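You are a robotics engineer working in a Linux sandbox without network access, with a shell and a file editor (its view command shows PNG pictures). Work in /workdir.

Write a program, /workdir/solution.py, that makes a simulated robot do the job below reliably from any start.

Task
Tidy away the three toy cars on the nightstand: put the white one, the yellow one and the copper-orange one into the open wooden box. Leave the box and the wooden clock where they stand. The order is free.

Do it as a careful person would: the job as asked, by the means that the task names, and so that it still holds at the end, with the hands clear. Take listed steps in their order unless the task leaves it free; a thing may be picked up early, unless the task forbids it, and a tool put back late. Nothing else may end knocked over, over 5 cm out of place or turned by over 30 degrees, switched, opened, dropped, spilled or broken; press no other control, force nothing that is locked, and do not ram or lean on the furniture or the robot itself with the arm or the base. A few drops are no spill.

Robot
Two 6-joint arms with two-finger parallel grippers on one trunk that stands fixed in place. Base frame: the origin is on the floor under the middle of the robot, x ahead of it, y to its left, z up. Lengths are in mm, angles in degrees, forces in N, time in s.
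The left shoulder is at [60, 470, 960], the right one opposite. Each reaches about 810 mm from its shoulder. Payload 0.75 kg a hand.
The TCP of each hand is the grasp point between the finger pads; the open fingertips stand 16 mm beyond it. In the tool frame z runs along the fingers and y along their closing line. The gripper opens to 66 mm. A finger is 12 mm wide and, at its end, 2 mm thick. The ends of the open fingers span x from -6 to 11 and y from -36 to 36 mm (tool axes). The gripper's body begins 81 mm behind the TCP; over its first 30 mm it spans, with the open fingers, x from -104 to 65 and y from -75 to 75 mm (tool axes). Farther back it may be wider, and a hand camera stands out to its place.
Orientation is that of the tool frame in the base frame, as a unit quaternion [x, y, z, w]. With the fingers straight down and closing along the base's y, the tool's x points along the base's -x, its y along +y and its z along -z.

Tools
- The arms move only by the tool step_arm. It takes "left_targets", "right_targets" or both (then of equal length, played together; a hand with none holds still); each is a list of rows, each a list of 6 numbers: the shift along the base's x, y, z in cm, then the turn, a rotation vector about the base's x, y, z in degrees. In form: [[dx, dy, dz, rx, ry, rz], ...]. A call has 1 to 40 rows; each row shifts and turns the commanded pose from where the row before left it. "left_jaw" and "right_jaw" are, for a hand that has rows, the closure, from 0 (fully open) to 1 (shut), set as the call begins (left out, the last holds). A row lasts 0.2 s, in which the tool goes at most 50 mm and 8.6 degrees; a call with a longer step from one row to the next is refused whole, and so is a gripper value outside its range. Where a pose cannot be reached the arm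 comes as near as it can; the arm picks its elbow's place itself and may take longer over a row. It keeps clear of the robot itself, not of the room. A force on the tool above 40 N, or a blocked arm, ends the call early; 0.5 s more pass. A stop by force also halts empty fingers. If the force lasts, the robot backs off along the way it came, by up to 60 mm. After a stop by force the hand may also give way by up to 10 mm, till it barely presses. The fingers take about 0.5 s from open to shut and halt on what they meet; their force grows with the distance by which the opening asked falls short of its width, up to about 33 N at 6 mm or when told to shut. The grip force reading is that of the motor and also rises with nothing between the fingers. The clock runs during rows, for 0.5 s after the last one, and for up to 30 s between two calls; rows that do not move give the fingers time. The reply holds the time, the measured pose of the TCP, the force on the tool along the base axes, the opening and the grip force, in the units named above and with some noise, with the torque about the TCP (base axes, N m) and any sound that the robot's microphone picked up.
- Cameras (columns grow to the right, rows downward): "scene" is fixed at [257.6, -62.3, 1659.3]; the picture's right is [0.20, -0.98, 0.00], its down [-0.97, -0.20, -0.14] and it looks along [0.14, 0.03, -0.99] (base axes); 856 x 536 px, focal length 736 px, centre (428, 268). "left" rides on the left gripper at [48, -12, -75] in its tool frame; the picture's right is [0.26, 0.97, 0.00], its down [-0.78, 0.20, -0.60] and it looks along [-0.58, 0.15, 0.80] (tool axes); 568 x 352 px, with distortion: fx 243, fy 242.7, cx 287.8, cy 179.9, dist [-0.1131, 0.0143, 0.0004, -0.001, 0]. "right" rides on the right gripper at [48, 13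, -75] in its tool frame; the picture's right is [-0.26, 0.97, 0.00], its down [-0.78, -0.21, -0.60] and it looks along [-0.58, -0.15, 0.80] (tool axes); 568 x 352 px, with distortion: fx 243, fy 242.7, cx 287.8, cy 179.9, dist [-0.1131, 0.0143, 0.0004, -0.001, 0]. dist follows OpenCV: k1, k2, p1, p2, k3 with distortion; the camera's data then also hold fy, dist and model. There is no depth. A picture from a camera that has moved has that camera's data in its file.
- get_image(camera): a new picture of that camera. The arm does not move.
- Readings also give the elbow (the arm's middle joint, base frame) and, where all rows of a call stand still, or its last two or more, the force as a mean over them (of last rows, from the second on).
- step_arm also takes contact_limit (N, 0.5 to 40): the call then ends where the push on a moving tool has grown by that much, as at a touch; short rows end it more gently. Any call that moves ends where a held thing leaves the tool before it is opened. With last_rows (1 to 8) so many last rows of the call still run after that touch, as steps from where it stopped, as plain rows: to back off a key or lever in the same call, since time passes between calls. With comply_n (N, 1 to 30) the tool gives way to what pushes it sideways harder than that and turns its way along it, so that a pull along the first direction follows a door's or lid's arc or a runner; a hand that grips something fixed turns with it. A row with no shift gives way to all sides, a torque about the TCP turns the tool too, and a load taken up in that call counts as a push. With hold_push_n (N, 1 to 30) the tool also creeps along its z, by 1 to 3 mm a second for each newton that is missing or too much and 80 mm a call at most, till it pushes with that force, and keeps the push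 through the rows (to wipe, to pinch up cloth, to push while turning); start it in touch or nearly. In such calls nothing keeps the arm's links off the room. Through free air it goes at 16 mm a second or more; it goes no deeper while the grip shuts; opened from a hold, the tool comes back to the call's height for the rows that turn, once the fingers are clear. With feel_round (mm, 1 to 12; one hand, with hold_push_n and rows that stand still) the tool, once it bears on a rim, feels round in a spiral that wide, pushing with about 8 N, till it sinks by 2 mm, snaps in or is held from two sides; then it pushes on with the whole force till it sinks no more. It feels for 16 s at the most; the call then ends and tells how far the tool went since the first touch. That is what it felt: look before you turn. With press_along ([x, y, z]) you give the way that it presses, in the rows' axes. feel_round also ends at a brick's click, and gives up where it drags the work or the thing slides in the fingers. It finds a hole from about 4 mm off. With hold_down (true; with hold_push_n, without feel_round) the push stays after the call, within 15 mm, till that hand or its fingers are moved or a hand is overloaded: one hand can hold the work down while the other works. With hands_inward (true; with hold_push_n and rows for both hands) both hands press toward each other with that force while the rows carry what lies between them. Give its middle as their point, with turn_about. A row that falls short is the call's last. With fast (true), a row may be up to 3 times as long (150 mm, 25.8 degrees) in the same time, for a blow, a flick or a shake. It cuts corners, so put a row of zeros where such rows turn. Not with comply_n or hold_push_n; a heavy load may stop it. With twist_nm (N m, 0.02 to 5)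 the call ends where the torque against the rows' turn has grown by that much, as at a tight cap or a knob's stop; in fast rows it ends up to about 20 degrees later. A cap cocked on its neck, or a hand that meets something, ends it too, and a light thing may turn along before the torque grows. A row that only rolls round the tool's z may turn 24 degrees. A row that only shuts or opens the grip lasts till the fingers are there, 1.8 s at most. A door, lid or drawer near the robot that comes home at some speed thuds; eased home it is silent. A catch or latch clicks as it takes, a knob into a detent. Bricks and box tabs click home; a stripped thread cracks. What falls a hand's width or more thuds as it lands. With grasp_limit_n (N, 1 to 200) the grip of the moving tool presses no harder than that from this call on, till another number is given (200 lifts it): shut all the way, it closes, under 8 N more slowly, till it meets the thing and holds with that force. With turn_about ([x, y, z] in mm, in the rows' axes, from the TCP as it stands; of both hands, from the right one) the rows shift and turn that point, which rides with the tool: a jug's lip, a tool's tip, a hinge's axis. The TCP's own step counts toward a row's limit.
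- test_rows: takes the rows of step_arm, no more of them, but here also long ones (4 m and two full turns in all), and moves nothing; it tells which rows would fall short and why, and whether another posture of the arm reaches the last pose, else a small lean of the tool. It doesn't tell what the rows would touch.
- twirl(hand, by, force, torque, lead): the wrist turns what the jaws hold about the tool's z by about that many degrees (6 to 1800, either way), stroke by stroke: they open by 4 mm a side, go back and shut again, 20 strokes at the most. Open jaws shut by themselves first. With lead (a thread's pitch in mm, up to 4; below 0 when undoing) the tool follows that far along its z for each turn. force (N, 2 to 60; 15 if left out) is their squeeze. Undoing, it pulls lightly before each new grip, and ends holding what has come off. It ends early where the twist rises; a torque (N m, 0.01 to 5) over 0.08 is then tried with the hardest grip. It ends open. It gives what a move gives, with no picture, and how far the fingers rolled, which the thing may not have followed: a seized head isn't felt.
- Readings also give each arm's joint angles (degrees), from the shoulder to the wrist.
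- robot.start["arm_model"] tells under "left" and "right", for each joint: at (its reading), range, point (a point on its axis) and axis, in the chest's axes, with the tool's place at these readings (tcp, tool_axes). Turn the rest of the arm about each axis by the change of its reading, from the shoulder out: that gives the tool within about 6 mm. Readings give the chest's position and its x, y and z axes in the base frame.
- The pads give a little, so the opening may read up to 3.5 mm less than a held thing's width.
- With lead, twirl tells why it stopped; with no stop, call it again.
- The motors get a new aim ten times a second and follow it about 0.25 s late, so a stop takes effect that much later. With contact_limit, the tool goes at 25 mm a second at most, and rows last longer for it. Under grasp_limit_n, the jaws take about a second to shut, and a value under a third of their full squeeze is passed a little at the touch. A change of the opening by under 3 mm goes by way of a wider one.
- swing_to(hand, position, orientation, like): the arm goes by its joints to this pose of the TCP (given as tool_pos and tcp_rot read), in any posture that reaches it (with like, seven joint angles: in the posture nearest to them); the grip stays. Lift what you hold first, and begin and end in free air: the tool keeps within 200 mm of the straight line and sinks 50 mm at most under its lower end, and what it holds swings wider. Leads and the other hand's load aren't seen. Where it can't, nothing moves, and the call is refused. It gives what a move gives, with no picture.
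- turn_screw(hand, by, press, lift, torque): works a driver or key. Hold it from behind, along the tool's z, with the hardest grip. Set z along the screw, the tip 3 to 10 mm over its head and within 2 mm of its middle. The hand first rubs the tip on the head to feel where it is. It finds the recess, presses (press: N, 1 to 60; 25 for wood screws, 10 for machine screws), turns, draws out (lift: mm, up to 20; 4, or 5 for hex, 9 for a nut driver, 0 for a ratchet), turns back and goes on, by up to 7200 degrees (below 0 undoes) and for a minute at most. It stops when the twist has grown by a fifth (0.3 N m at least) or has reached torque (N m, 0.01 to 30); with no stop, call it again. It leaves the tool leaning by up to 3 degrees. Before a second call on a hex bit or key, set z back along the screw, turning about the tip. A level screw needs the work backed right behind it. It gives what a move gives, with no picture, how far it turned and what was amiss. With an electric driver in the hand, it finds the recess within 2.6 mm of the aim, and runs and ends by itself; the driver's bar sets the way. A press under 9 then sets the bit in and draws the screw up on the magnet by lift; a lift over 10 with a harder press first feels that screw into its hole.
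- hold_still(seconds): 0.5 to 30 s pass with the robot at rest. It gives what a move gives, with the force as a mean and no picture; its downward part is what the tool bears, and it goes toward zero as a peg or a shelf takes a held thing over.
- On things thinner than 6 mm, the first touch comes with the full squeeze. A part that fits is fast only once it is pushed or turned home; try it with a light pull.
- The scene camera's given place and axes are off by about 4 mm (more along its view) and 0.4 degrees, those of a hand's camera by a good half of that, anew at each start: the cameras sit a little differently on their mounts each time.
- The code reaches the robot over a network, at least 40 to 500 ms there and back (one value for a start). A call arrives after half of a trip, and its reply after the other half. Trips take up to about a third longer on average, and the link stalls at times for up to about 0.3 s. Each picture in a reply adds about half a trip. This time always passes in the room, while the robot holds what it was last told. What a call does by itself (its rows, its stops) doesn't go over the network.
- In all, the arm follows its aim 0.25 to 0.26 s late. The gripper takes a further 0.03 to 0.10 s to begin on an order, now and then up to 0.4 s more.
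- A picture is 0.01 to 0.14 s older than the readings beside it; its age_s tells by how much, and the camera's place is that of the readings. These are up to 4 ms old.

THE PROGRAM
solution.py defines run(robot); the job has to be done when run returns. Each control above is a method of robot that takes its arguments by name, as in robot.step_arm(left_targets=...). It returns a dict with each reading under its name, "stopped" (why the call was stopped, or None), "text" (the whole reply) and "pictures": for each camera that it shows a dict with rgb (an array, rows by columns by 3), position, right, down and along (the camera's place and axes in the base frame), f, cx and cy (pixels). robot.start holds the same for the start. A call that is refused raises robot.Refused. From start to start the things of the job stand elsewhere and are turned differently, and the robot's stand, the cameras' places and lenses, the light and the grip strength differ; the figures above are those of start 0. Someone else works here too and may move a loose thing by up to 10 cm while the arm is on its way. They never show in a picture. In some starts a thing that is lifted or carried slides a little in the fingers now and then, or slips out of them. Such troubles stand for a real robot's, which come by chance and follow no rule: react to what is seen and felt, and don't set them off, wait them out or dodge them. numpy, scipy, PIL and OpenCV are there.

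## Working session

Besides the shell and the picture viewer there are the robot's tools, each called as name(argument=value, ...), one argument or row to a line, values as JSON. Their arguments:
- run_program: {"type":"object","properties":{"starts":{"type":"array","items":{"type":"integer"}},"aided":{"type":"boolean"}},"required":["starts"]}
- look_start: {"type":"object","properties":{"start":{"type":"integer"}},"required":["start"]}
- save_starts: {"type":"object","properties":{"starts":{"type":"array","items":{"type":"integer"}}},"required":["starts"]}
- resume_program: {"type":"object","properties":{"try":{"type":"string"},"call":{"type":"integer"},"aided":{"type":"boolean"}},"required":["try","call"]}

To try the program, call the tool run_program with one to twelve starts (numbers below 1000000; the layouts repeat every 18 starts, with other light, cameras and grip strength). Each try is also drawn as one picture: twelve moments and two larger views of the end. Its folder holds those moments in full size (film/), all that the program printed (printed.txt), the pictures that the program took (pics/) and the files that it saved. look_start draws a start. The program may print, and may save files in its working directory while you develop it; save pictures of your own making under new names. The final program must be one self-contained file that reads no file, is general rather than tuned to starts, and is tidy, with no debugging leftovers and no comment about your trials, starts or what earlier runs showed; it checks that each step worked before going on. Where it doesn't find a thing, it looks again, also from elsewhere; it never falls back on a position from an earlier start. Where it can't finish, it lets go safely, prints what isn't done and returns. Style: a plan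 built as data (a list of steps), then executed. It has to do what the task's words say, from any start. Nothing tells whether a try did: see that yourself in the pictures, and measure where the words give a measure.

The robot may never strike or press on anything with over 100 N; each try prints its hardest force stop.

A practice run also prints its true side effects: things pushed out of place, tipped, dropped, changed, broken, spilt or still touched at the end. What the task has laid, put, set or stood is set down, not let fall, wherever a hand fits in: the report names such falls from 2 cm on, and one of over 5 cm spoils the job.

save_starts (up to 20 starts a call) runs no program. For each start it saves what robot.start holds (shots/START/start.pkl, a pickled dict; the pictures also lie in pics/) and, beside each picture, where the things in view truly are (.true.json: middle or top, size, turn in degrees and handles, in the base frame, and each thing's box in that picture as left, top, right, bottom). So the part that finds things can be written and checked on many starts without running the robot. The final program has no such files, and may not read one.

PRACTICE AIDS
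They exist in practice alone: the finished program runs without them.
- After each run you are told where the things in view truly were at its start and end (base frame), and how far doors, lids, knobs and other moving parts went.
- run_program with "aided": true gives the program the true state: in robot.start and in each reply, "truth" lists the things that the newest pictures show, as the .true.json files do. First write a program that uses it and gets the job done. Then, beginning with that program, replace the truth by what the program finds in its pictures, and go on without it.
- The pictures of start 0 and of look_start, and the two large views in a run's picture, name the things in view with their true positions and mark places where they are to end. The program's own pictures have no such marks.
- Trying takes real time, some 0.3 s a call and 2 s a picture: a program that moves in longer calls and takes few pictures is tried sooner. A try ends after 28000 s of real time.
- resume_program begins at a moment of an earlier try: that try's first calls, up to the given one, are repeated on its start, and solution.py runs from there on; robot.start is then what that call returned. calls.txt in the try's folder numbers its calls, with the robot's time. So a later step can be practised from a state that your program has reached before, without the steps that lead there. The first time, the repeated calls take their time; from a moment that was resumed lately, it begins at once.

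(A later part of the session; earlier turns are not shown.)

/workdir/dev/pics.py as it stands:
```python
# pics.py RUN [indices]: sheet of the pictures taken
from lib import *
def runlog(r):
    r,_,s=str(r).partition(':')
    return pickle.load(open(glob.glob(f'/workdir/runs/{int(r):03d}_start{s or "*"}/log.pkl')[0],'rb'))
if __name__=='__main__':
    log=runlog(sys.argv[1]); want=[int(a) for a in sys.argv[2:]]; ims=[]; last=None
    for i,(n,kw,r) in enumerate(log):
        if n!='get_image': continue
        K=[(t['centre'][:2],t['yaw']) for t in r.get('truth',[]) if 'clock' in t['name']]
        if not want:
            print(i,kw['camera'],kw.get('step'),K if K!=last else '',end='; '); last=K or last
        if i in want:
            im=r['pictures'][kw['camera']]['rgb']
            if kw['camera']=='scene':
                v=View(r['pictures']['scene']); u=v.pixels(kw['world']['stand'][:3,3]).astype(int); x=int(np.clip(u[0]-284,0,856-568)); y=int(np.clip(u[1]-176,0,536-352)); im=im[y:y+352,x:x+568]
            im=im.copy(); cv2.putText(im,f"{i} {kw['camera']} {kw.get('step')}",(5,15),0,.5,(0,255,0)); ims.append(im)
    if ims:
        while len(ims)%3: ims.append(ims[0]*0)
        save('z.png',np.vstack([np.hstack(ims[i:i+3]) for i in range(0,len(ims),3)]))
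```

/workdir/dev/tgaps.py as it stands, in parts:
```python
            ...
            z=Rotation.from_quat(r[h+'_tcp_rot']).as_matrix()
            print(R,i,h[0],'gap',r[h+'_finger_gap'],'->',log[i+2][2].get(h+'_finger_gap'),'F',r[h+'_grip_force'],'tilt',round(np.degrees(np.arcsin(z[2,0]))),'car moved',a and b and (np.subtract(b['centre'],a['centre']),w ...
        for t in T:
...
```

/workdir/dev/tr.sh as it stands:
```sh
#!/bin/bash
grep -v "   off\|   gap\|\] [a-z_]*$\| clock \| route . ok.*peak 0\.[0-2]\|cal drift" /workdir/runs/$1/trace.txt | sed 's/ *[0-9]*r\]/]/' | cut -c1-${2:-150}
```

run_program(
  starts=[37,38,39,40,41,44,46,47,50,53],
  aided=true,
)

```text
start 37: the program ran to its end; ended at 432 s after 192 calls; force stops 0; side effects: none; picture: runs/013_start37/film.png
truly, at the start (base frame, mm): toy car middle [353.0, -10.0, 703.0], turned -10.0 degrees; wooden box middle [370.0, -206.0, 724.0], turned 19.0 degrees; toy car middle [444.0, 5.0, 703.0], turned -77.0 degrees; toy car middle [337.0, -470.0, 703.0], turned 93.0 degrees; front wheel middle [336.0, -449.0, 697.0], turned to 0.0 degrees (shut 0.0, open 360.0); rear wheel middle [332.0, -6.0, 697.0], turned to 0.0 degrees (shut 0.0, open 360.0); rear wheel middle [338.0, -491.0, 697.0], turned to 0.0 degrees (shut 0.0, open 360.0); front wheel middle [374.0, -14.0, 697.0], turned to 0.0 degrees (shut 0.0, open 360.0); cage pendant middle [470.0, -180.0, 1248.0], turned -90.0 degrees; wooden clock middle [616.0, -393.0, 791.0], turned -90.0 degrees; rear wheel middle [439.0, 25.0, 697.0], turned to -0.0 degrees (shut 0.0, open 360.0); front wheel middle [449.0, -16.0, 697.0], turned to -0.0 degrees (shut 0.0, open 360.0)
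truly, at the end (base frame, mm): toy car middle [386.0, -259.0, 711.0], turned 21.0 degrees; wooden box middle [370.0, -206.0, 724.0], turned 19.0 degrees; toy car middle [352.0, -162.0, 711.0], turned 8.0 degrees; toy car middle [373.0, -210.0, 711.0], turned 22.0 degrees; rear wheel middle [366.0, -266.0, 705.0], turned to 10.3 degrees (shut 0.0, open 360.0); front wheel middle [405.0, -251.0, 705.0], turned to 15.3 degrees (shut 0.0, open 360.0); rear wheel middle [354.0, -218.0, 705.0], turned to 400.6 degrees (shut 0.0, open 360.0); wooden clock middle [616.0, -393.0, 791.0], turned -90.0 degrees; front wheel middle [393.0, -202.0, 705.0], turned to 403.4 degrees (shut 0.0, open 360.0); rear wheel middle [331.0, -165.0, 705.0], turned to -0.3 degrees (shut 0.0, open 360.0); front wheel middle [373.0, -159.0, 705.0], turned to 79.9 degrees (shut 0.0, open 360.0); cage pendant middle [470.0, -180.0, 1248.0], turned -90.0 degrees; moose cushion middle [340.0, 557.0, 562.0]
truly, parts that move: front wheel turns from 0 (shut) to 360 (open) degrees: 0 at the start, 0 to 0 on the way, 0 at the end; rear wheel turns from 0 (shut) to 360 (open) degrees: 0 at the start, 0 to 0 on the way, 0 at the end; rear wheel turns from 0 (shut) to 360 (open) degrees: 0 at the start, 0 to 0 on the way, 0 at the end; front wheel turns from 0 (shut) to 360 (open) degrees: 0 at the start, 0 to 0 on the way, 0 at the end; rear wheel turns from 0 (shut) to 360 (open) degrees: -0 at the start, -0 to -0 on the way, -0 at the end; front wheel turns from 0 (shut) to 360 (open) degrees: -0 at the start, -0 to -0 on the way, -0 at the end; front wheel turns from 0 (shut) to 360 (open) degrees: 0 at the start, 0 to 403.5 on the way, 403.5 at the end; rear wheel turns from 0 (shut) to 360 (open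) degrees: 0 at the start, 0 to 404.4 on the way, 400.8 at the end
Trouble: the yellow car is not where it should be
All three cars are in the box.

start 38: the program ran to its end; ended at 346 s after 147 calls; force stops 0; side effects: none; picture: runs/013_start38/film.png
truly, at the start (base frame, mm): toy car middle [353.0, 71.0, 703.0], turned -166.0 degrees; wooden box middle [403.0, -182.0, 724.0], turned -73.0 degrees; toy car middle [411.0, 5.0, 703.0], turned 24.0 degrees; toy car middle [356.0, -424.0, 703.0], turned -27.0 degrees; front wheel middle [333.0, 66.0, 697.0], turned to 0.0 degrees (shut 0.0, open 360.0); wooden clock middle [554.0, -372.0, 791.0], turned -90.0 degrees; rear wheel middle [392.0, -4.0, 697.0], turned to -0.0 degrees (shut 0.0, open 360.0); rear wheel middle [373.0, 76.0, 697.0], turned to 0.0 degrees (shut 0.0, open 360.0); front wheel middle [375.0, -433.0, 697.0], turned to 0.0 degrees (shut 0.0, open 360.0); front wheel middle [430.0, 14.0, 697.0], turned to -0.0 degrees (shut 0.0, open 360.0); rear wheel middle [337.0, -415.0, 697.0], turned to 0.0 degrees (shut 0.0, open 360.0); cage pendant middle [470.0, -130.0, 1248.0], turned -90.0 degrees
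truly, at the end (base frame, mm): toy car middle [404.0, -170.0, 711.0], turned -73.0 degrees; wooden box middle [403.0, -182.0, 724.0], turned -73.0 degrees; toy car middle [446.0, -166.0, 711.0], turned 93.0 degrees; toy car middle [349.0, -211.0, 711.0], turned -54.0 degrees; wooden clock middle [554.0, -372.0, 791.0], turned -90.0 degrees; front wheel middle [362.0, -228.0, 705.0], turned to -475.0 degrees (shut 0.0, open 360.0); rear wheel middle [337.0, -194.0, 705.0], turned to -526.4 degrees (shut 0.0, open 360.0); front wheel middle [410.0, -190.0, 705.0], turned to -4.1 degrees (shut 0.0, open 360.0); rear wheel middle [447.0, -187.0, 705.0], turned to 28.4 degrees (shut 0.0, open 360.0); rear wheel middle [398.0, -150.0, 705.0], turned to -73.5 degrees (shut 0.0, open 360.0); front wheel middle [444.0, -145.0, 705.0], turned to -0.2 degrees (shut 0.0, open 360.0); cage pendant middle [470.0, -130.0, 1248.0], turned -90.0 degrees
truly, parts that move: front wheel turns from 0 (shut) to 360 (open) degrees: 0 at the start, 0 to 0 on the way, 0 at the end; rear wheel turns from 0 (shut) to 360 (open) degrees: -0 at the start, -0 to -0 on the way, -0 at the end; rear wheel turns from 0 (shut) to 360 (open) degrees: 0 at the start, 0 to 0 on the way, 0 at the end; front wheel turns from 0 (shut) to 360 (open) degrees: 0 at the start, 0 to 0 on the way, 0 at the end; front wheel turns from 0 (shut) to 360 (open) degrees: -0 at the start, -0 to -0 on the way, -0 at the end; rear wheel turns from 0 (shut) to 360 (open) degrees: 0 at the start, 0 to 0 on the way, 0 at the end; top nightstand drawer slides from 0 (shut) to 250 (open) mm: -0 at the start, -0 to -0 on the way, -0 at the end; front wheel turns from 0 (shut) to 360 (open) degrees: -477.9 at the start, -477.9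 to -477.9 on the way, -477.9 at the end
Trouble: the yellow car is not where it should be
All three cars are in the box.

start 39: the program ran to its end; ended at 356 s after 148 calls; force stops 0; side effects: none; picture: runs/013_start39/film.png
truly, at the start (base frame, mm): toy car middle [420.0, -7.0, 703.0], turned 172.0 degrees; wooden box middle [388.0, -157.0, 724.0], turned -102.0 degrees; toy car middle [430.0, 48.0, 703.0], turned 12.0 degrees; toy car middle [472.0, -368.0, 703.0], turned 113.0 degrees; rear wheel middle [409.0, 43.0, 697.0], turned to -0.0 degrees (shut 0.0, open 360.0); front wheel middle [399.0, -4.0, 697.0], turned to 0.0 degrees (shut 0.0, open 360.0); cage pendant middle [470.0, -130.0, 1248.0], turned -90.0 degrees; front wheel middle [451.0, 52.0, 697.0], turned to -0.0 degrees (shut 0.0, open 360.0); rear wheel middle [441.0, -10.0, 697.0], turned to 0.0 degrees (shut 0.0, open 360.0); wooden clock middle [570.0, -372.0, 791.0], turned -90.0 degrees; front wheel middle [464.0, -349.0, 697.0], turned to 0.0 degrees (shut 0.0, open 360.0); rear wheel middle [480.0, -387.0, 697.0], turned to 0.0 degrees (shut 0.0, open 360.0)
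truly, at the end (base frame, mm): toy car middle [445.0, -159.0, 711.0], turned -169.0 degrees; wooden box middle [388.0, -157.0, 724.0], turned -102.0 degrees; toy car middle [342.0, -147.0, 711.0], turned 74.0 degrees; toy car middle [387.0, -151.0, 711.0], turned -100.0 degrees; wooden clock middle [570.0, -372.0, 791.0], turned -90.0 degrees; rear wheel middle [336.0, -167.0, 705.0], turned to -835.3 degrees (shut 0.0, open 360.0); front wheel middle [383.0, -172.0, 705.0], turned to -0.2 degrees (shut 0.0, open 360.0)
truly, parts that move: rear wheel turns from 0 (shut) to 360 (open) degrees: -0 at the start, -0 to -0 on the way, -0 at the end; front wheel turns from 0 (shut) to 360 (open) degrees: 0 at the start, 0 to 0 on the way, 0 at the end; front wheel turns from 0 (shut) to 360 (open) degrees: -0 at the start, -0 to -0 on the way, -0 at the end; rear wheel turns from 0 (shut) to 360 (open) degrees: 0 at the start, 0 to 0 on the way, 0 at the end; front wheel turns from 0 (shut) to 360 (open) degrees: 0 at the start, 0 to 0 on the way, 0 at the end; rear wheel turns from 0 (shut) to 360 (open) degrees: 0 at the start, 0 to 0 on the way, 0 at the end; front wheel turns from 0 (shut) to 360 (open) degrees: 0 at the start, -0.2 to 0 on the way, -0.2 at the end; top nightstand drawer slides from 0 (shut) to 250 (open) mm: -0 at the start, -0 to -0 on the way, -0 at the end
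Trouble: the copper car is not where it should be
All three cars are in the box.

start 40: the program ran to its end; ended at 621 s after 236 calls; force stops 0; side effects: none; picture: runs/013_start40/film.png
truly, at the start (base frame, mm): toy car middle [314.0, -33.0, 703.0], turned 154.0 degrees; wooden box middle [497.0, -205.0, 724.0], turned 81.0 degrees; toy car middle [492.0, 70.0, 703.0], turned -175.0 degrees; toy car middle [361.0, -384.0, 703.0], turned -79.0 degrees; cage pendant middle [470.0, -130.0, 1248.0], turned -90.0 degrees; front wheel middle [295.0, -24.0, 697.0], turned to 0.0 degrees (shut 0.0, open 360.0); rear wheel middle [333.0, -42.0, 697.0], turned to 0.0 degrees (shut 0.0, open 360.0); rear wheel middle [357.0, -363.0, 697.0], turned to 0.0 degrees (shut 0.0, open 360.0); front wheel middle [365.0, -405.0, 697.0], turned to 0.0 degrees (shut 0.0, open 360.0); front wheel middle [471.0, 68.0, 697.0], turned to -0.0 degrees (shut 0.0, open 360.0); rear wheel middle [513.0, 72.0, 697.0], turned to -0.0 degrees (shut 0.0, open 360.0)
truly, at the end (base frame, mm): toy car middle [516.0, -213.0, 711.0], turned -100.0 degrees; wooden box middle [497.0, -205.0, 724.0], turned 81.0 degrees; toy car middle [567.0, -212.0, 711.0], turned 82.0 degrees; toy car middle [451.0, -196.0, 711.0], turned -80.0 degrees; wooden clock middle [616.0, -401.0, 791.0], turned -90.0 degrees; front wheel middle [512.0, -234.0, 705.0], turned to 2.0 degrees (shut 0.0, open 360.0); rear wheel middle [447.0, -176.0, 705.0], turned to -6.4 degrees (shut 0.0, open 360.0); rear wheel middle [520.0, -192.0, 705.0], turned to -0.4 degrees (shut 0.0, open 360.0); cage pendant middle [470.0, -130.0, 1248.0], turned -90.0 degrees; rear wheel middle [564.0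, -233.0, 705.0], turned to -68.9 degrees (shut 0.0, open 360.0); front wheel middle [570.0, -191.0, 705.0], turned to 35.9 degrees (shut 0.0, open 360.0)
truly, parts that move: front wheel turns from 0 (shut) to 360 (open) degrees: 0 at the start, 0 to 0 on the way, 0 at the end; rear wheel turns from 0 (shut) to 360 (open) degrees: 0 at the start, 0 to 0 on the way, 0 at the end; rear wheel turns from 0 (shut) to 360 (open) degrees: 0 at the start, 0 to 0 on the way, 0 at the end; front wheel turns from 0 (shut) to 360 (open) degrees: 0 at the start, 0 to 0 on the way, 0 at the end; front wheel turns from 0 (shut) to 360 (open) degrees: -0 at the start, -0 to -0 on the way, -0 at the end; rear wheel turns from 0 (shut) to 360 (open) degrees: -0 at the start, -0 to -0 on the way, -0 at the end; rear wheel turns from 0 (shut) to 360 (open) degrees: 0 at the start, -6.4 to 0 on the way, -6.4 at the end; front wheel turns from 0 (shut) to 360 (open) degrees: 0 at the start, -13.9 to 0 on the way, -13.9 at the end
Trouble: the box is not where it should be
All three cars are in the box.

start 41: the program ran to its end; ended at 958 s after 339 calls; force stops 0; side effects: none; picture: runs/013_start41/film.png
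truly, at the start (base frame, mm): toy car middle [300.0, 39.0, 703.0], turned -136.0 degrees; wooden box middle [414.0, -141.0, 724.0], turned 95.0 degrees; toy car middle [466.0, 46.0, 703.0], turned -56.0 degrees; toy car middle [437.0, -394.0, 703.0], turned 36.0 degrees; wooden clock middle [616.0, -327.0, 791.0], turned -90.0 degrees; front wheel middle [454.0, -382.0, 697.0], turned to 0.0 degrees (shut 0.0, open 360.0); rear wheel middle [420.0, -406.0, 697.0], turned to 0.0 degrees (shut 0.0, open 360.0); cage pendant middle [470.0, -130.0, 1248.0], turned -90.0 degrees; rear wheel middle [315.0, 54.0, 697.0], turned to 0.0 degrees (shut 0.0, open 360.0); front wheel middle [285.0, 24.0, 697.0], turned to 0.0 degrees (shut 0.0, open 360.0); rear wheel middle [454.0, 63.0, 697.0], turned to -0.0 degrees (shut 0.0, open 360.0); front wheel middle [478.0, 29.0, 697.0], turned to -0.0 degrees (shut 0.0, open 360.0); top nightstand drawer middle [417.0, -179.0, 523.0], slid to -0.0 (shut 0.0, open 250.0)
truly, at the end (base frame, mm): toy car middle [419.0, -127.0, 707.0], turned -87.0 degrees; wooden box middle [414.0, -141.0, 724.0], turned 95.0 degrees; toy car middle [480.0, -161.0, 711.0], turned 149.0 degrees; toy car middle [374.0, -133.0, 711.0], turned 93.0 degrees; wooden clock middle [616.0, -327.0, 791.0], turned -90.0 degrees; rear wheel middle [375.0, -154.0, 705.0], turned to -11.9 degrees (shut 0.0, open 360.0); front wheel middle [420.0, -148.0, 712.0], turned to 118.3 degrees (shut 0.0, open 360.0); rear wheel middle [498.0, -172.0, 705.0], turned to -77.2 degrees (shut 0.0, open 360.0); front wheel middle [462.0, -151.0, 705.0], turned to 39.1 degrees (shut 0.0, open 360.0); cage pendant middle [470.0, -130.0, 1248.0], turned -90.0 degrees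; front wheel middle [373.0, -112.0, 705.0], turned to -12.6 degrees (shut 0.0, open 360.0)
truly, parts that move: front wheel turns from 0 (shut) to 360 (open) degrees: 0 at the start, 0 to 0 on the way, 0 at the end; rear wheel turns from 0 (shut) to 360 (open) degrees: 0 at the start, 0 to 0 on the way, 0 at the end; rear wheel turns from 0 (shut) to 360 (open) degrees: 0 at the start, 0 to 0 on the way, 0 at the end; front wheel turns from 0 (shut) to 360 (open) degrees: 0 at the start, 0 to 0 on the way, 0 at the end; rear wheel turns from 0 (shut) to 360 (open) degrees: -0 at the start, -0 to -0 on the way, -0 at the end; front wheel turns from 0 (shut) to 360 (open) degrees: -0 at the start, -0 to -0 on the way, -0 at the end; top nightstand drawer slides from 0 (shut) to 250 (open) mm: -0 at the start, -0 to -0 on the way, -0 at the end; front wheel turns from 0 (shut) to 360 (open) degrees: 0 at the start, -12.6 to 118.2 on the way, 118.2 at the end
Trouble: the white car slipped out of the fingers
Trouble: the white car slipped out of the fingers
Trouble: the box is not where it should be
All three cars are in the box.

start 44: the program ran to its end; ended at 604 s after 244 calls; force stops 0; side effects: none; picture: runs/013_start44/film.png
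truly, at the start (base frame, mm): toy car middle [319.0, 64.0, 703.0], turned 165.0 degrees; wooden box middle [432.0, -162.0, 724.0], turned 116.0 degrees; toy car middle [561.0, 46.0, 703.0], turned -166.0 degrees; toy car middle [478.0, -415.0, 703.0], turned -37.0 degrees; cage pendant middle [470.0, -130.0, 1248.0], turned -90.0 degrees; front wheel middle [299.0, 70.0, 697.0], turned to 0.0 degrees (shut 0.0, open 360.0); rear wheel middle [339.0, 58.0, 697.0], turned to 0.0 degrees (shut 0.0, open 360.0)
truly, at the end (base frame, mm): toy car middle [390.0, -190.0, 711.0], turned -67.0 degrees; wooden box middle [432.0, -162.0, 724.0], turned 116.0 degrees; toy car middle [482.0, -129.0, 711.0], turned -59.0 degrees; toy car middle [430.0, -155.0, 711.0], turned 116.0 degrees; wooden clock middle [616.0, -323.0, 791.0], turned -90.0 degrees; cage pendant middle [470.0, -130.0, 1248.0], turned -90.0 degrees
truly, parts that move: front wheel turns from 0 (shut) to 360 (open) degrees: 0 at the start, 0 to 49.6 on the way, 15.2 at the end; rear wheel turns from 0 (shut) to 360 (open) degrees: 0 at the start, -9.2 to 5.4 on the way, 5.4 at the end; rear wheel turns from 0 (shut) to 360 (open) degrees: 0 at the start, 0 to 0 on the way, 0 at the end; front wheel turns from 0 (shut) to 360 (open) degrees: 0 at the start, 0 to 0 on the way, 0 at the end; front wheel turns from 0 (shut) to 360 (open) degrees: 0 at the start, 0 to 0 on the way, 0 at the end; rear wheel turns from 0 (shut) to 360 (open) degrees: 0 at the start, 0 to 0 on the way, 0 at the end; top nightstand drawer slides from 0 (shut) to 250 (open) mm: -0 at the start, -0 to -0 on the way, -0 at the end; front wheel turns from 0 (shut) to 360 (open) degrees: -0 at the start, -0 to 0.6 on the way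, 0.6 at the end
Trouble: the left hand got a poor grip on the copper car
All three cars are in the box.

start 46: the program ran to its end; ended at 395 s after 177 calls; force stops 0; side effects: none; picture: runs/013_start46/film.png
truly, at the start (base frame, mm): toy car middle [329.0, 24.0, 703.0], turned -108.0 degrees; wooden box middle [344.0, -190.0, 724.0], turned 0.0 degrees; toy car middle [457.0, 41.0, 703.0], turned -38.0 degrees; toy car middle [479.0, -284.0, 703.0], turned 36.0 degrees; wooden clock middle [570.0, -372.0, 791.0], turned -90.0 degrees; cage pendant middle [470.0, -130.0, 1248.0], turned -90.0 degrees; rear wheel middle [462.0, -297.0, 697.0], turned to 0.0 degrees (shut 0.0, open 360.0); front wheel middle [496.0, -272.0, 697.0], turned to 0.0 degrees (shut 0.0, open 360.0); front wheel middle [323.0, 4.0, 697.0], turned to 0.0 degrees (shut 0.0, open 360.0); rear wheel middle [335.0, 44.0, 697.0], turned to 0.0 degrees (shut 0.0, open 360.0); rear wheel middle [440.0, 54.0, 697.0], turned to -0.0 degrees (shut 0.0, open 360.0); front wheel middle [474.0, 28.0, 697.0], turned to -0.0 degrees (shut 0.0, open 360.0)
truly, at the end (base frame, mm): toy car middle [344.0, -132.0, 711.0], turned -178.0 degrees; wooden box middle [344.0, -190.0, 724.0], turned 0.0 degrees; toy car middle [339.0, -182.0, 711.0], turned 16.0 degrees; toy car middle [357.0, -230.0, 711.0], turned 33.0 degrees; wooden clock middle [570.0, -372.0, 791.0], turned -90.0 degrees; rear wheel middle [340.0, -242.0, 705.0], turned to 106.9 degrees (shut 0.0, open 360.0); front wheel middle [375.0, -219.0, 705.0], turned to 77.1 degrees (shut 0.0, open 360.0); rear wheel middle [319.0, -188.0, 705.0], turned to -28.5 degrees (shut 0.0, open 360.0); front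 wheel middle [360.0, -176.0, 705.0], turned to 47.6 degrees (shut 0.0, open 360.0)
truly, parts that move: rear wheel turns from 0 (shut) to 360 (open) degrees: 0 at the start, 0 to 0 on the way, 0 at the end; front wheel turns from 0 (shut) to 360 (open) degrees: 0 at the start, 0 to 0 on the way, 0 at the end; front wheel turns from 0 (shut) to 360 (open) degrees: 0 at the start, 0 to 0 on the way, 0 at the end; rear wheel turns from 0 (shut) to 360 (open) degrees: 0 at the start, 0 to 0 on the way, 0 at the end; rear wheel turns from 0 (shut) to 360 (open) degrees: -0 at the start, -0 to -0 on the way, -0 at the end; front wheel turns from 0 (shut) to 360 (open) degrees: -0 at the start, -0 to -0 on the way, -0 at the end; rear wheel turns from 0 (shut) to 360 (open) degrees: 0 at the start, 0 to 0 on the way, 0 at the end; front wheel turns from 0 (shut) to 360 (open) degrees: 0 at the start, 0 to 0 on the way, 0 at the end
All three cars are in the box.

start 47: the program ran to its end; ended at 364 s after 180 calls; force stops 0; side effects: none; picture: runs/013_start47/film.png
truly, at the start (base frame, mm): toy car middle [304.0, 5.0, 703.0], turned -98.0 degrees; wooden box middle [402.0, -223.0, 724.0], turned 81.0 degrees; toy car middle [464.0, 31.0, 703.0], turned -124.0 degrees; toy car middle [472.0, -346.0, 703.0], turned 12.0 degrees; rear wheel middle [307.0, 26.0, 697.0], turned to 0.0 degrees (shut 0.0, open 360.0); front wheel middle [301.0, -16.0, 697.0], turned to 0.0 degrees (shut 0.0, open 360.0); front wheel middle [452.0, 14.0, 697.0], turned to -0.0 degrees (shut 0.0, open 360.0); rear wheel middle [476.0, 48.0, 697.0], turned to -0.0 degrees (shut 0.0, open 360.0); cage pendant middle [470.0, -130.0, 1248.0], turned -90.0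 degrees; wooden clock middle [566.0, -372.0, 791.0], turned -90.0 degrees; rear wheel middle [451.0, -350.0, 697.0], turned to 0.0 degrees (shut 0.0, open 360.0); front wheel middle [493.0, -342.0, 697.0], turned to 0.0 degrees (shut 0.0, open 360.0)
truly, at the end (base frame, mm): toy car middle [351.0, -218.0, 711.0], turned 75.0 degrees; wooden box middle [402.0, -223.0, 724.0], turned 81.0 degrees; toy car middle [407.0, -221.0, 711.0], turned 83.0 degrees; toy car middle [456.0, -216.0, 711.0], turned 78.0 degrees; wooden clock middle [566.0, -372.0, 791.0], turned -90.0 degrees; rear wheel middle [345.0, -238.0, 705.0], turned to -6.3 degrees (shut 0.0, open 360.0); rear wheel middle [405.0, -242.0, 705.0], turned to -19.5 degrees (shut 0.0, open 360.0); front wheel middle [356.0, -197.0, 705.0], turned to 51.2 degrees (shut 0.0, open 360.0); rear wheel middle [452.0, -236.0, 705.0], turned to 133.5 degrees (shut 0.0, open 360.0); front wheel middle [410.0, -200.0, 705.0], turned to 82.8 degrees (shut 0.0, open 360.0); front wheel middle [461.0, -195.0, 705.0], turned to 133.9 degrees (shut 0.0, open 360.0); cage pendant middle [470.0, -130.0, 1248.0], turned -90.0 degrees
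truly, parts that move: rear wheel turns from 0 (shut) to 360 (open) degrees: 0 at the start, 0 to 0 on the way, 0 at the end; front wheel turns from 0 (shut) to 360 (open) degrees: 0 at the start, 0 to 0 on the way, 0 at the end; front wheel turns from 0 (shut) to 360 (open) degrees: -0 at the start, -0 to -0 on the way, -0 at the end; rear wheel turns from 0 (shut) to 360 (open) degrees: -0 at the start, -0 to -0 on the way, -0 at the end; rear wheel turns from 0 (shut) to 360 (open) degrees: 0 at the start, 0 to 0 on the way, 0 at the end; front wheel turns from 0 (shut) to 360 (open) degrees: 0 at the start, 0 to 0 on the way, 0 at the end; front wheel turns from 0 (shut) to 360 (open) degrees: 0 at the start, 0 to 0 on the way, 0 at the end; rear wheel turns from 0 (shut) to 360 (open) degrees: 0 at the start, 0 to 0 on the way, 0 at the end
All three cars are in the box.

start 50: the program ran to its end; ended at 545 s after 255 calls; force stops 0; side effects: none; picture: runs/013_start50/film.png
truly, at the start (base frame, mm): toy car middle [486.0, -4.0, 703.0], turned 90.0 degrees; wooden box middle [333.0, -225.0, 724.0], turned -171.0 degrees; toy car middle [514.0, -141.0, 703.0], turned -36.0 degrees; toy car middle [482.0, -426.0, 703.0], turned 10.0 degrees; cage pendant middle [470.0, -130.0, 1248.0], turned -90.0 degrees; rear wheel middle [461.0, -430.0, 697.0], turned to 0.0 degrees (shut 0.0, open 360.0); front wheel middle [503.0, -422.0, 697.0], turned to 0.0 degrees (shut 0.0, open 360.0); wooden clock middle [616.0, -405.0, 791.0], turned -90.0 degrees; rear wheel middle [497.0, -129.0, 697.0], turned to -0.0 degrees (shut 0.0, open 360.0)
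truly, at the end (base frame, mm): toy car middle [329.0, -176.0, 711.0], turned 32.0 degrees; wooden box middle [333.0, -223.0, 724.0], turned -171.0 degrees; toy car middle [339.0, -228.0, 711.0], turned -130.0 degrees; toy car middle [350.0, -283.0, 711.0], turned 13.0 degrees; rear wheel middle [329.0, -288.0, 705.0], turned to -950.0 degrees (shut 0.0, open 360.0); front wheel middle [370.0, -279.0, 705.0], turned to -947.0 degrees (shut 0.0, open 360.0); front wheel middle [325.0, -244.0, 705.0], turned to 17.4 degrees (shut 0.0, open 360.0); rear wheel middle [352.0, -212.0, 705.0], turned to -24.3 degrees (shut 0.0, open 360.0); wooden clock middle [616.0, -405.0, 791.0], turned -90.0 degrees; rear wheel middle [311.0, -187.0, 705.0], turned to -11.0 degrees (shut 0.0, open 360.0); front wheel middle [347.0, -165.0, 705.0], turned to 65.2 degrees (shut 0.0, open 360.0); cage pendant middle [470.0, -130.0, 1248.0], turned -90.0 degrees
truly, parts that move: rear wheel turns from 0 (shut) to 360 (open) degrees: 0 at the start, 0 to 0 on the way, 0 at the end; front wheel turns from 0 (shut) to 360 (open) degrees: 0 at the start, -948.2 to 0 on the way, -947 at the end; rear wheel turns from 0 (shut) to 360 (open) degrees: -0 at the start, -0 to -0 on the way, -0 at the end; rear wheel turns from 0 (shut) to 360 (open) degrees: 0 at the start, -950 to 0 on the way, -950 at the end; front wheel turns from 0 (shut) to 360 (open) degrees: -738 at the start, -738 to -738 on the way, -738 at the end; rear wheel turns from 0 (shut) to 360 (open) degrees: -738.1 at the start, -738.1 to -738.1 on the way, -738.1 at the end; top nightstand drawer slides from 0 (shut) to 250 (open) mm: -0 at the start, -0 to -0 on the way, -0 at the end; rear wheel turns from 0 (shut) to 360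 (open) degrees: 0 at the start, 0 to 0 on the way, 0 at the end
Trouble: the yellow car is not where it should be
Trouble: the left hand got a poor grip on the white car
All three cars are in the box.

start 53: the program ran to its end; ended at 368 s after 173 calls; force stops 0; side effects: none; picture: runs/013_start53/film.png
truly, at the start (base frame, mm): toy car middle [339.0, 64.0, 703.0], turned 25.0 degrees; wooden box middle [374.0, -148.0, 724.0], turned -76.0 degrees; toy car middle [430.0, 44.0, 703.0], turned 63.0 degrees; toy car middle [445.0, -299.0, 703.0], turned 47.0 degrees; cage pendant middle [470.0, -130.0, 1248.0], turned -90.0 degrees; wooden clock middle [561.0, -372.0, 791.0], turned -90.0 degrees; front wheel middle [358.0, 73.0, 697.0], turned to 0.0 degrees (shut 0.0, open 360.0); rear wheel middle [320.0, 55.0, 697.0], turned to 0.0 degrees (shut 0.0, open 360.0); rear wheel middle [420.0, 25.0, 697.0], turned to -0.0 degrees (shut 0.0, open 360.0); front wheel middle [440.0, 63.0, 697.0], turned to -0.0 degrees (shut 0.0, open 360.0); rear wheel middle [431.0, -314.0, 697.0], turned to 0.0 degrees (shut 0.0, open 360.0); front wheel middle [459.0, -284.0, 697.0], turned to 0.0 degrees (shut 0.0, open 360.0)
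truly, at the end (base frame, mm): toy car middle [434.0, -131.0, 711.0], turned 2.0 degrees; wooden box middle [374.0, -148.0, 724.0], turned -76.0 degrees; toy car middle [322.0, -170.0, 711.0], turned 113.0 degrees; toy car middle [368.0, -146.0, 711.0], turned -65.0 degrees; wooden clock middle [561.0, -372.0, 791.0], turned -90.0 degrees; rear wheel middle [330.0, -189.0, 705.0], turned to -11.9 degrees (shut 0.0, open 360.0); front wheel middle [377.0, -165.0, 705.0], turned to -5.8 degrees (shut 0.0, open 360.0); front wheel middle [313.0, -150.0, 705.0], turned to 3.1 degrees (shut 0.0, open 360.0); rear wheel middle [359.0, -127.0, 705.0], turned to -22.5 degrees (shut 0.0, open 360.0); rear wheel middle [413.0, -132.0, 705.0], turned to -4.7 degrees (shut 0.0, open 360.0); cage pendant middle [470.0, -130.0, 1248.0], turned -90.0 degrees
truly, parts that move: front wheel turns from 0 (shut) to 360 (open) degrees: 0 at the start, 0 to 0 on the way, 0 at the end; rear wheel turns from 0 (shut) to 360 (open) degrees: 0 at the start, 0 to 0 on the way, 0 at the end; rear wheel turns from 0 (shut) to 360 (open) degrees: -0 at the start, -0 to -0 on the way, -0 at the end; front wheel turns from 0 (shut) to 360 (open) degrees: -0 at the start, -0 to -0 on the way, -0 at the end; rear wheel turns from 0 (shut) to 360 (open) degrees: 0 at the start, 0 to 0 on the way, 0 at the end; front wheel turns from 0 (shut) to 360 (open) degrees: 0 at the start, 0 to 0 on the way, 0 at the end; top nightstand drawer slides from 0 (shut) to 250 (open) mm: -0 at the start, -0 to -0 on the way, -0 at the end; middle nightstand drawer slides from 0 (shut) to 250 (open) mm: 0 at the start, 0 to 0 on the way, 0 at the end
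All three cars are in the box.
```

```bash
cd /workdir; dev/tr.sh 013_start41 170 | grep -v "route\| room \| cars r[1-9]\|  box (" | head -120
```

```text
[  7   19s]  cars r0 w (303,30,701|-136) err(3,-9|0) 0.60; y (441,-408,701|37) err(4,-14|1) 0.64; c (468,36,701|-55) err(2,-10|1) 0.45;
[ 11   45s]  cars r0 c (601,-241,701|177) err(164,153|-39) 0.36;
[ 19   76s]  cars r0 c (632,-222,701|-130) err(195,172|14) 0.31;
[ 24   97s]  cars r0 c (456,29,701|-53) err(-10,-17|3) 0.34;
[ 34  136s]  cars r0 c (454,64,701|-53) err(-12,18|3) 0.68;
[ 39  156s] MOVE yellow right cost 0.33 skew 0 roll 0 tilt -10->-9 grip (440,-408,708|37) rest (361,-143,709|-95) BOX
[ 42  170s]  cars r0 y (435,-392,701|39) err(-2,2|3) 0.90;
[ 42  170s]  sighted (440,-407,698|38) err(3,-13|2) in tool [  2.7 -15.1  70.2]
[ 44  175s]  cars r0 y (441,-405,701|38) err(4,-11|2) 0.90;
[ 44  175s]  sighted (441,-407,701|37) err(4,-13|1) in tool [ 1.1 -1.5 30.9]
[ 44  175s] grip gripz 707.3 restz 717.9 tilt -10->-9 cost 0.32
[ 51  185s]    touch True z 708.8 2.9/8 3.2/7 0.9/14 0.0/-4 -0.5/-5
[ 52  187s]    shut 0.0 -> 26.7 [ 0.3 -0.3  0.2]
[ 55  194s]   load 0.74 moved [-0.7 -0.  -0.8] yaw 0 pitch -4 err(2,-12|2)
[ 55  194s]  sighted box {'loose': True} (419,-151,690|96) err(5,-10|1) rim 0.15 n 126 moved [ 1.  0. -1.] tilt [-1.  -0.4]
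[ 55  194s]  sighted box {'loose': False} (418,-151,691|95) err(4,-10|0) rim 0.15 n 128 moved [ 0. -0.  0.] tilt [0. 0.]
[ 56  205s] set_down gripz 707.3 restz 717.9 tilt -10->-9 cost 0.38
[ 68  223s]    touch True z 719.1 3.3/7 3.0/6 3.2/5 2.2/6 1.3/8 1.0/11 -0.1/-4 -0.2/-6 -0.2/-7
[ 73  234s]  cars r0 y (377,-145,709|93) err(3,-12|0) 0.84;
[ 73  234s]  sighted (377,-145,711|93) err(3,-12|0) in tool [-45.1   4.7  81.1]
[ 73  234s]   PLACED wanted [13. 56.] error [ -1.8 -17.1] yaw 8
[ 76  242s]  cars r0 w (303,30,701|-136) err(3,-9|0) 0.60; y (377,-144,709|93) err(3,-11|0) 0.64; c (468,37,701|-55) err(2,-9|1) 0.45;
[ 83  274s]  cars r0 c (467,50,701|-56) err(1,4|0) 0.68;
[ 86  288s] MOVE white right cost 0.60 skew 0 roll 0 tilt 10->18 grip (302,29,708|-136) rest (426,-148,709|81) BOX
[ 91  309s]  cars r0 w (308,31,701|-136) err(8,-8|-0) 0.63;
[ 91  309s]  sighted (304,31,701|-136) err(4,-8|0) in tool [-1.7 -1.2 67.4]
[ 93  314s]  cars r0 w (303,30,701|-136) err(3,-9|0) 0.71;
[ 93  314s]  sighted (303,30,700|-136) err(3,-9|0) in tool [-0.1  0.7 32.7]
[ 93  314s] grip gripz 707.3 restz 716.5 tilt 10->18 cost 0.54
[101  326s]    touch True z 710.5 2.7/6 1.9/8 0.0/13 -0.2/-4 -0.2/-3 -0.2/-6
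[102  328s]    shut 0.0 -> 26.6 [1.1 0.4 0.6]
[104  334s] STOPPED stopped in row 8 (right hand): the held thing left the tool; the commanded pose is now the measured one
[105  336s] PRINT Trouble: the white car slipped out of the fingers
[109  348s]  cars r0 w (334,22,701|-143) err(4,-9|-0) 0.62; y (378,-144,709|93) err(4,-11|0) 0.64; c (468,36,701|-55) err(2,-10|1) 0.45;
[113  370s]  cars r0 c (476,42,701|-56) err(10,-4|-0) 0.73;
[115  379s] MOVE white right cost 0.54 skew 5 roll 0 tilt -10->-18 grip (332,21,708|42) rest (424,-151,709|-74) BOX
[122  407s]  cars r0 w (333,24,701|-142) err(3,-7|1) 0.71;
[122  407s]  sighted (332,23,699|-143) err(2,-8|0) in tool [-2.2 -2.2 66.5]
[124  412s]  cars r0 w (332,23,701|-143) err(2,-8|0) 0.64;
[124  412s]  sighted (332,22,698|-143) err(2,-9|0) in tool [-0.4  0.4 31.5]
[124  412s] grip gripz 705.2 restz 718.3 tilt -10->-18 cost 0.48
[133  425s]    touch True z 708.6 3.1/8 1.5/8 0.1/12 -0.1/-7 -0.1/-5 0.0/-8 -0.3/-9
[134  426s]    shut 0.0 -> 26.9 [ 0.3 -0.2  0.1]
[140  446s] STOPPED stopped in row 8 (right hand): the held thing left the tool; the commanded pose is now the measured one
[141  447s] PRINT Trouble: the white car slipped out of the fingers
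[144  455s]  cars r0 w (412,49,701|-137) err(5,-9|-0) 0.51; y (378,-144,709|93) err(4,-11|0) 0.64; c (472,39,701|-66) err(4,-8|1) 0.46;
[144  455s] MOVE white right cost 0.54 skew 0 roll 0 tilt -25->-27 grip (410,47,708|43) rest (475,-143,709|-91) BOX
[151  488s]  cars r0 w (408,50,701|-137) err(1,-8|0) 0.60;
[151  488s]  sighted (410,49,698|-137) err(3,-9|-0) in tool [-4.1 -5.1 70.2]
[153  493s]  cars r0 w (409,48,701|-137) err(2,-10|0) 0.54;
[153  493s]  sighted (410,48,699|-137) err(3,-10|-0) in tool [-1.   1.5 30.6]
[153  493s] grip gripz 706.1 restz 717.5 tilt -25->-27 cost 0.51
[166  511s]    touch True z 708.3 2.3/8 2.2/7 0.2/10 0.0/12 0.2/-8 -0.1/-8 0.0/-10 0.0/-10 -0.1/-8 0.1/-8 -0.6/-9
[167  512s]    shut 0.0 -> 26.6 [0.8 0.9 1.1]
[174  534s]   load 0.39 moved [ 4.7 -0.5 -0.4] yaw 1 pitch 12 err(2,-17|3)
[174  534s]  sighted box {'loose': True} (419,-152,688|94) err(5,-11|-1) rim 0.34 n 92 moved [ 1. -1. -3.] tilt [-1.9 -0.4]
[174  534s]  sighted box {'loose': False} (418,-152,691|95) err(4,-11|-0) rim 0.33 n 92 moved [-1. -1.  0.] tilt [0. 0.]
[175  545s] set_down gripz 706.1 restz 718.8 tilt -25->-24 cost 0.57
[184  560s]    touch True z 720.6 3.2/7 3.4/6 2.9/6 0.9/10 0.4/12 -0.5/-5
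[189  570s]  cars r0 w (423,-137,709|92) err(4,-10|-1) 0.72;
[189  570s]  sighted (423,-137,710|91) err(4,-10|-2) in tool [-61.  -37.8  62.4]
[189  570s]   PLACED wanted [ 9. -5.] error [ 4.  -1.3] yaw -2
[192  580s]  cars r0 w (425,-137,709|92) err(6,-10|-1) 0.63; y (378,-144,709|93) err(4,-11|0) 0.65; c (472,39,701|-66) err(4,-8|1) 0.47;
[192  580s] MOVE copper left cost 0.52 skew 0 roll 0 tilt -10->-10 grip (471,40,708|-66) rest (370,27,701|20) relay
[196  599s]  cars r0 c (468,31,701|-69) err(0,-16|-2) 0.83;
[196  599s]  sighted (472,39,699|-68) err(4,-8|-1) in tool [ 2.1  4.7 70.7]
[198  604s]  cars r0 c (470,36,701|-69) err(2,-11|-2) 0.81;
[198  604s]  sighted (471,38,700|-67) err(3,-9|0) in tool [ 1.6  2.2 30. ]
[198  604s] grip gripz 707.2 restz 707.8 tilt -10->-10 cost 0.52
[206  616s]    touch True z 707.1 2.6/7 3.0/8 1.9/9 0.1/11 -0.3/-4 -0.2/-4
[207  618s]    shut 0.0 -> 26.7 [-0.2 -0.7  0.3]
[212  628s]   load 0.75 moved [-3.2 -0.4  0.5] yaw 0 pitch 3 err(10,-10|-0)
[212  628s] set_down gripz 707.2 restz 707.8 tilt -10->-10 cost 0.52
[220  639s]    touch True z 709.0 1.7/7 2.6/6 3.4/6 1.5/6 0.7/9 -1.9/-2
[225  646s]  cars r0 c (374,30,701|-170) err(11,-9|0) 0.85;
[225  646s]  sighted (374,30,701|-170) err(11,-9|0) in tool [-5.1  2.4 67.9]
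[228  654s]  cars r0 w (425,-137,709|92) err(6,-10|-1) 0.63; y (378,-144,709|93) err(4,-11|0) 0.66; c (367,30,701|-168) err(4,-9|2) 0.66;
[228  654s] MOVE copper right cost 0.36 skew 0 roll 0 tilt 25->27 grip (363,30,708|-168) rest (480,-156,709|-28) BOX
[233  680s]  cars r0 c (368,29,701|-170) err(5,-10|0) 0.87;
[233  680s]  sighted (368,29,701|-170) err(5,-10|-0) in tool [-1.4 -4.1 67.3]
[235  686s]  cars r0 c (368,29,701|-170) err(5,-10|-0) 0.85;
[235  686s]  sighted (367,29,701|-170) err(4,-10|-0) in tool [-0.9  0.1 31.1]
[235  686s] grip gripz 708.1 restz 718.3 tilt 25->27 cost 0.32
[248  704s]    touch True z 711.8 2.7/6 2.2/8 0.5/10 -0.2/13 0.1/-7 0.0/-8 0.0/-7 0.0/-8 -0.2/-9 -0.1/-8 -0.9/-10
[249  706s]    shut 0.0 -> 26.7 [0.2 0.2 0.7]
[256  726s]   load 0.81 moved [ 0.4  0.2 -7.2] yaw -0 pitch -4 err(5,-11|0)
[256  726s]  sighted box {'loose': True} (427,-157,685|95) err(13,-16|-0) rim 0.00 n 37 moved [ 9. -6. -6.] tilt [-3.7  3.8]
[256  726s] PRINT Trouble: the box is not where it should be
[263  748s]   load 0.88 moved [ 1.4 -0.4  1.1] yaw 0 pitch -0 err(2,-11|-0)
[263  748s] set_down gripz 708.1 restz 708.1 tilt 25->25 cost 0.00
[273  762s]    touch True z 719.0 3.1/6 2.9/7 0.4/7 2.0/8 0.0/-3 -0.2/-4 -0.2/-5 -0.4/-8
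[280  781s]  cars r0 w (425,-137,709|92) err(6,-10|-1) 0.63; y (378,-144,709|93) err(4,-11|0) 0.66; c (368,31,701|-169) err(4,-9|0) 0.65;
[280  781s] MOVE copper right cost 0.48 skew 0 roll 0 tilt 35->42 grip (363,30,708|-169) rest (481,-169,709|-28) BOX
[285  807s]  cars r0 c (368,31,701|-170) err(4,-9|-1) 0.86;
[285  807s]  sighted (368,31,701|-170) err(4,-9|-1) in tool [ 0.3 -1.6 67.3]
[287  812s]  cars r0 c (368,31,701|-170) err(4,-9|-1) 0.84;
[287  812s]  sighted (368,31,701|-170) err(4,-9|-1) in tool [-0.  -0.7 30.8]
[287  812s] grip gripz 707.7 restz 716.3 tilt 35->42 cost 0.39
[298  828s]    touch True z 711.7 2.4/8 1.9/8 0.0/12 0.0/13 0.1/-10 0.1/-10 0.0/-10 0.0/-9 -0.9/-11
[299  830s]    shut 0.0 -> 26.7 [-0.1 -0.4  0.6]
[303  839s]   load 0.82 moved [ 1.2 -0.6 -4.8] yaw 1 pitch -1 err(5,-10|1)
[303  839s]  sighted box {'loose': True} (415,-149,692|95) err(1,-8|0) rim 0.23 n 63 moved [-3.  2.  1.] tilt [ 0.1 -0.9]
[303  839s]  sighted box {'loose': False} (418,-151,691|95) err(4,-10|-0) rim 0.22 n 61 moved [-0.  0.  0.] tilt [0. 0.]
[304  852s] set_down gripz 707.7 restz 716.5 tilt 35->34 cost 0.37
[317  871s]    touch True z 723.7 3.8/7 2.3/6 3.0/7 2.0/8 0.6/10 -0.2/-4 -0.1/-6 0.0/-8 -0.1/-9 -0.1/-10
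[324  889s]  cars r0 w (425,-137,709|-86) err(6,-10|1) 0.63; y (378,-144,709|94) err(4,-11|1) 0.66; c (486,-171,709|150) err(6,-10|1) 0.31;
[328  912s]  cars r0 c (488,-172,709|151) err(8,-11|2) 0.37;
[336  945s]  cars r0 c (491,-184,709|148) err(11,-23|-1) 0.63;
[339  958s] MOVE None
[339  958s] PRINT All three cars are in the box.
```

```bash
cd /workdir; dev/tr.sh 013_start40 170 | grep -B8 -A6 "PRINT Trouble"; echo ======; dev/tr.sh 013_start44 170 | grep -B12 -A12 "PRINT Trouble"; echo ======;  dev/tr.sh 013_start50 170 | grep -B12 -A10 "PRINT Trouble: the left"; cd dev; export OMP_NUM_THREADS=1 OPENBLAS_NUM_THREADS=1; python tgaps.py 13:37 13:38 13:39 13:40 13:41 13:44 13:46 13:47 13:50 13:53 | sed 's/array//; s/tilt after lift/tal/' | grep -v "gap 26.[3-8] -> 26.[3-8].*, -\?[0-9]\.0) tal [01]$"
```

```text
[147  395s]  cars r0 c (331,40,701|24) err(-1,4|1) 0.75;
[147  395s]  sighted (332,39,699|24) err(0,3|1) in tool [-1.6 -1.  71.5]
[149  401s]  cars r0 c (333,39,701|24) err(1,3|1) 0.77;
[149  401s]  sighted (334,39,698|24) err(2,3|1) in tool [-1.6  0.2 30.1]
[149  401s] grip gripz 704.9 restz 718.3 tilt 10->11 cost 0.47
[156  412s]    touch True z 711.4 1.4/10 0.1/14 0.2/-2 -0.3/-3 -0.6/-4
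[157  414s]    shut 0.0 -> 26.9 [-1.  -0.1 -0.7]
[163  430s]   load 0.55 moved [-3.  -0.6 -4.2] yaw -0 pitch 2 err(-0,-0|-2)
[163  430s] PRINT Trouble: the box is not where it should be
[168  446s]   load 0.73 moved [-0.2  0.2  0.7] yaw -0 pitch 0 err(0,2|-0)
[168  446s] set_down gripz 704.9 restz 704.9 tilt 10->10 cost 0.00
[176  458s]    touch True z 713.1 3.7/7 1.4/7 2.9/7 1.1/8 0.0/9 -0.5/-1
[184  478s]  box (495,-204,691|81) err(-2,1|-0) 0.29
[184  478s]  cars r0 w (513,-210,709|-100) err(-3,3|-0) 0.57; y (451,-195,709|-79) err(-0,1|1) 0.32; c (332,37,701|39) err(-1,0|1) 0.44;
[184  478s]  cars r90 c (304,19,701|-57) err(-29,-18|85) 0.23;
======
[130  354s]  cars r0 c (553,48,701|-163) err(-8,2|3) 0.71;
[132  361s] MOVE copper left cost 0.67 skew -15 roll 5 tilt -30->-30 grip (549,49,710|5) rest (427,39,701|-160) relay
[136  375s]  cars r0 c (563,48,701|-164) err(2,2|2) 0.80;
[136  375s]  sighted (564,47,699|-164) err(3,1|2) in tool [ 9.8  1.1 76.7]
[138  380s]  cars r0 c (565,50,701|-164) err(4,4|2) 0.79;
[138  380s]  sighted (566,49,698|-164) err(5,3|2) in tool [-0.9 -2.1 35.2]
[138  380s] grip gripz 706.9 restz 707.9 tilt -35->-30 cost 0.44
[147  391s]    touch True z 707.6 3.6/8 2.4/10 2.2/8 1.9/10 0.1/11 -0.2/12 -2.3/-3
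[148  392s]    shut 0.0 -> 29.6 [-0.1 -0.7  0.4]
[149  392s]   load 0.24 moved [-6.  -4.4 -0.5] yaw -4 pitch -27 err(24,6|-33)
[149  392s]   load 0.78 moved [11.   1.6  0.5] yaw 4 pitch 1 err(6,3|1)
[149  392s]   load 0.65 moved [11.2 -1.2 -1. ] yaw -17 pitch 2 err(6,1|6)
[150  396s] PRINT Trouble: the left hand got a poor grip on the copper car
[151  398s]  route l BAD L87 B34 K260 C-3 o83 J-2 peak 3.94 to [518.  53. 760.]
[155  413s]  box (442,-163,691|116) err(10,-1|-0) 0.21
[155  413s]  cars r0 w (399,-190,709|-67) err(9,-0|-0) 0.64; y (441,-161,709|123) err(11,-6|7) 0.33; c (569,36,701|-172) err(12,-2|5) 0.47;
[155  413s] MOVE copper left cost 0.78 skew -15 roll -5 tilt 40->40 grip (564,37,709|177) rest (427,-11,701|0) relay
[159  433s]  cars r0 c (554,42,701|-175) err(-3,4|2) 0.79;
[159  433s]  sighted (563,37,705|-175) err(6,-1|2) in tool [12.3  4.5 67.5]
[161  437s]  cars r0 c (571,38,701|-174) err(14,0|3) 0.76;
[161  437s]  sighted (569,37,701|-175) err(12,-1|2) in tool [-2.1  2.3 38.9]
[161  437s] grip gripz 709.7 restz 707.1 tilt 40->40 cost 0.49
[167  447s]    touch True z 716.1 1.9/10 -0.4/12 0.3/12 -1.4/-4
[168  449s]    shut 0.0 -> 26.7 [-0.8 -0.2 -0.1]
[172  456s]   load 0.85 moved [ 7.4  0.9 -4.1] yaw -0 pitch -1 err(6,-2|-1)
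======
[ 55  139s]  cars r0 w (493,-6,701|89) err(7,-2|-1) 0.71; y (354,-283,709|16) err(4,-0|3) 0.51; c (520,-140,701|-36) err(6,1|-0) 0.46;
[ 55  139s] MOVE white left cost 0.35 skew 5 roll -5 tilt -30->-30 grip (492,-2,710|-89) rest (323,40,701|40) relay
[ 59  158s]  cars r0 w (486,-1,701|94) err(0,3|4) 0.82;
[ 59  158s]  sighted (492,-4,707|93) err(6,-0|3) in tool [-6.3  7.6 62.8]
[ 61  163s]  cars r0 w (491,-5,701|92) err(5,-1|2) 0.76;
[ 61  163s]  sighted (492,-5,705|92) err(6,-1|2) in tool [-1.9  2.3 33.8]
[ 61  163s] grip gripz 714.1 restz 707.9 tilt -30->-30 cost 0.24
[ 77  180s]    touch True z 709.6 2.2/8 3.9/7 1.5/8 2.7/7 1.6/10 0.1/12 -0.3/16 -0.1/-2 -0.2/-5 0.4/-10 -0.2/-8 0.1/-6 -0.3/-8 -0.2/-10
[ 78  182s]    shut 0.0 -> 29.4 [-0.6 -0.2  0. ]
[ 79  182s]   load 0.08 moved [20.6  1.  -2.2] yaw -9 pitch 1 err(13,9|-40)
[ 79  182s]   load 0.47 moved [-15.6  -0.3  -0.1] yaw 3 pitch 8 err(7,-26|-3)
[ 79  182s]   load 0.45 moved [9.7 0.9 2.6] yaw -10 pitch 1 err(1,-2|10)
[ 80  185s] PRINT Trouble: the left hand got a poor grip on the white car
[ 81  186s]  route l ok L113 B91 K310 C6 o107 J0 peak 0.39 to [486.  27. 762.]
[ 85  196s]  box (338,-223,691|8) err(5,0|-1) 0.36
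[ 85  196s]  cars r0 w (497,-3,701|96) err(7,-1|-1) 0.70; y (353,-283,709|16) err(3,-0|3) 0.51; c (520,-141,701|-36) err(6,0|0) 0.46;
[ 85  196s] MOVE white left cost 0.36 skew 5 roll 0 tilt 35->30 grip (496,1,708|101) rest (323,15,701|-120) relay
[ 90  220s]  cars r0 w (494,3,701|99) err(4,5|2) 0.86;
[ 90  220s]  sighted (495,3,705|98) err(5,5|1) in tool [ 3.5 -1.3 64.3]
[ 92  225s]  cars r0 w (495,-3,701|98) err(5,-1|1) 0.81;
[ 92  225s]  sighted (495,1,703|98) err(5,3|1) in tool [-1.6 -2.2 33. ]
[ 92  225s] grip gripz 710.0 restz 707.9 tilt 35->30 cost 0.27
[ 99  234s]    touch True z 714.5 2.9/7 0.0/9 0.0/12 -0.5/-4 -0.1/-6
13:37 83 r gap 26.2 -> 26.2 F 33.0 tilt 5 car moved (([-1., -2.,  0.]), -1.0) tal 0
13:39 25 r gap 27.1 -> 27.1 F 20.5 tilt 20 car moved (([4., 3., 0.]), 8.0) tal 1
13:40 157 r gap 26.9 -> 26.9 F 26.0 tilt -12 car moved (([-1.,  1.,  0.]), 1.0) tal 0
13:41 102 r gap 26.6 -> 0.1 F 20.8 tilt -11 car moved (([1., 0., 0.]), 0.0) tal 0
13:41 134 r gap 26.9 -> 17.0 F 20.6 tilt 11 car moved (([-1.,  1.,  0.]), 3.0) tal 1
13:41 167 r gap 26.6 -> 26.6 F 20.9 tilt 26 car moved (([-1.,  2.,  0.]), 1.0) tal 177
13:44 148 l gap 29.6 -> 50.2 F 33.2 tilt 35 car moved (([-4., -7.,  0.]), -9.0) tal 1
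13:46 24 r gap 26.9 -> 26.9 F 32.9 tilt -10 car moved (([0., 0., 0.]), 0.0) tal 0
13:46 154 r gap 26.4 -> 26.3 F 32.7 tilt -4 car moved (([1., 0., 1.]), -10.0) tal 2
13:47 156 r gap 26.5 -> 26.5 F 27.0 tilt 36 car moved (([0., 3., 0.]), 20.0) tal 0
13:50 32 r gap 26.5 -> 26.5 F 25.4 tilt 1 car moved (([ 0., -1.,  0.]), 0.0) tal 2
   BOX MOVED 13:50 49 let_go [0. 2. 0.] 0.0
13:50 78 l gap 29.4 -> 49.5 F 25.1 tilt 30 car moved (([4., 2., 0.]), 7.0) tal 0
13:53 107 l gap 26.5 -> 26.5 F 33.1 tilt 10 car moved (([-1.,  1.,  1.]), -1.0) tal 2
```

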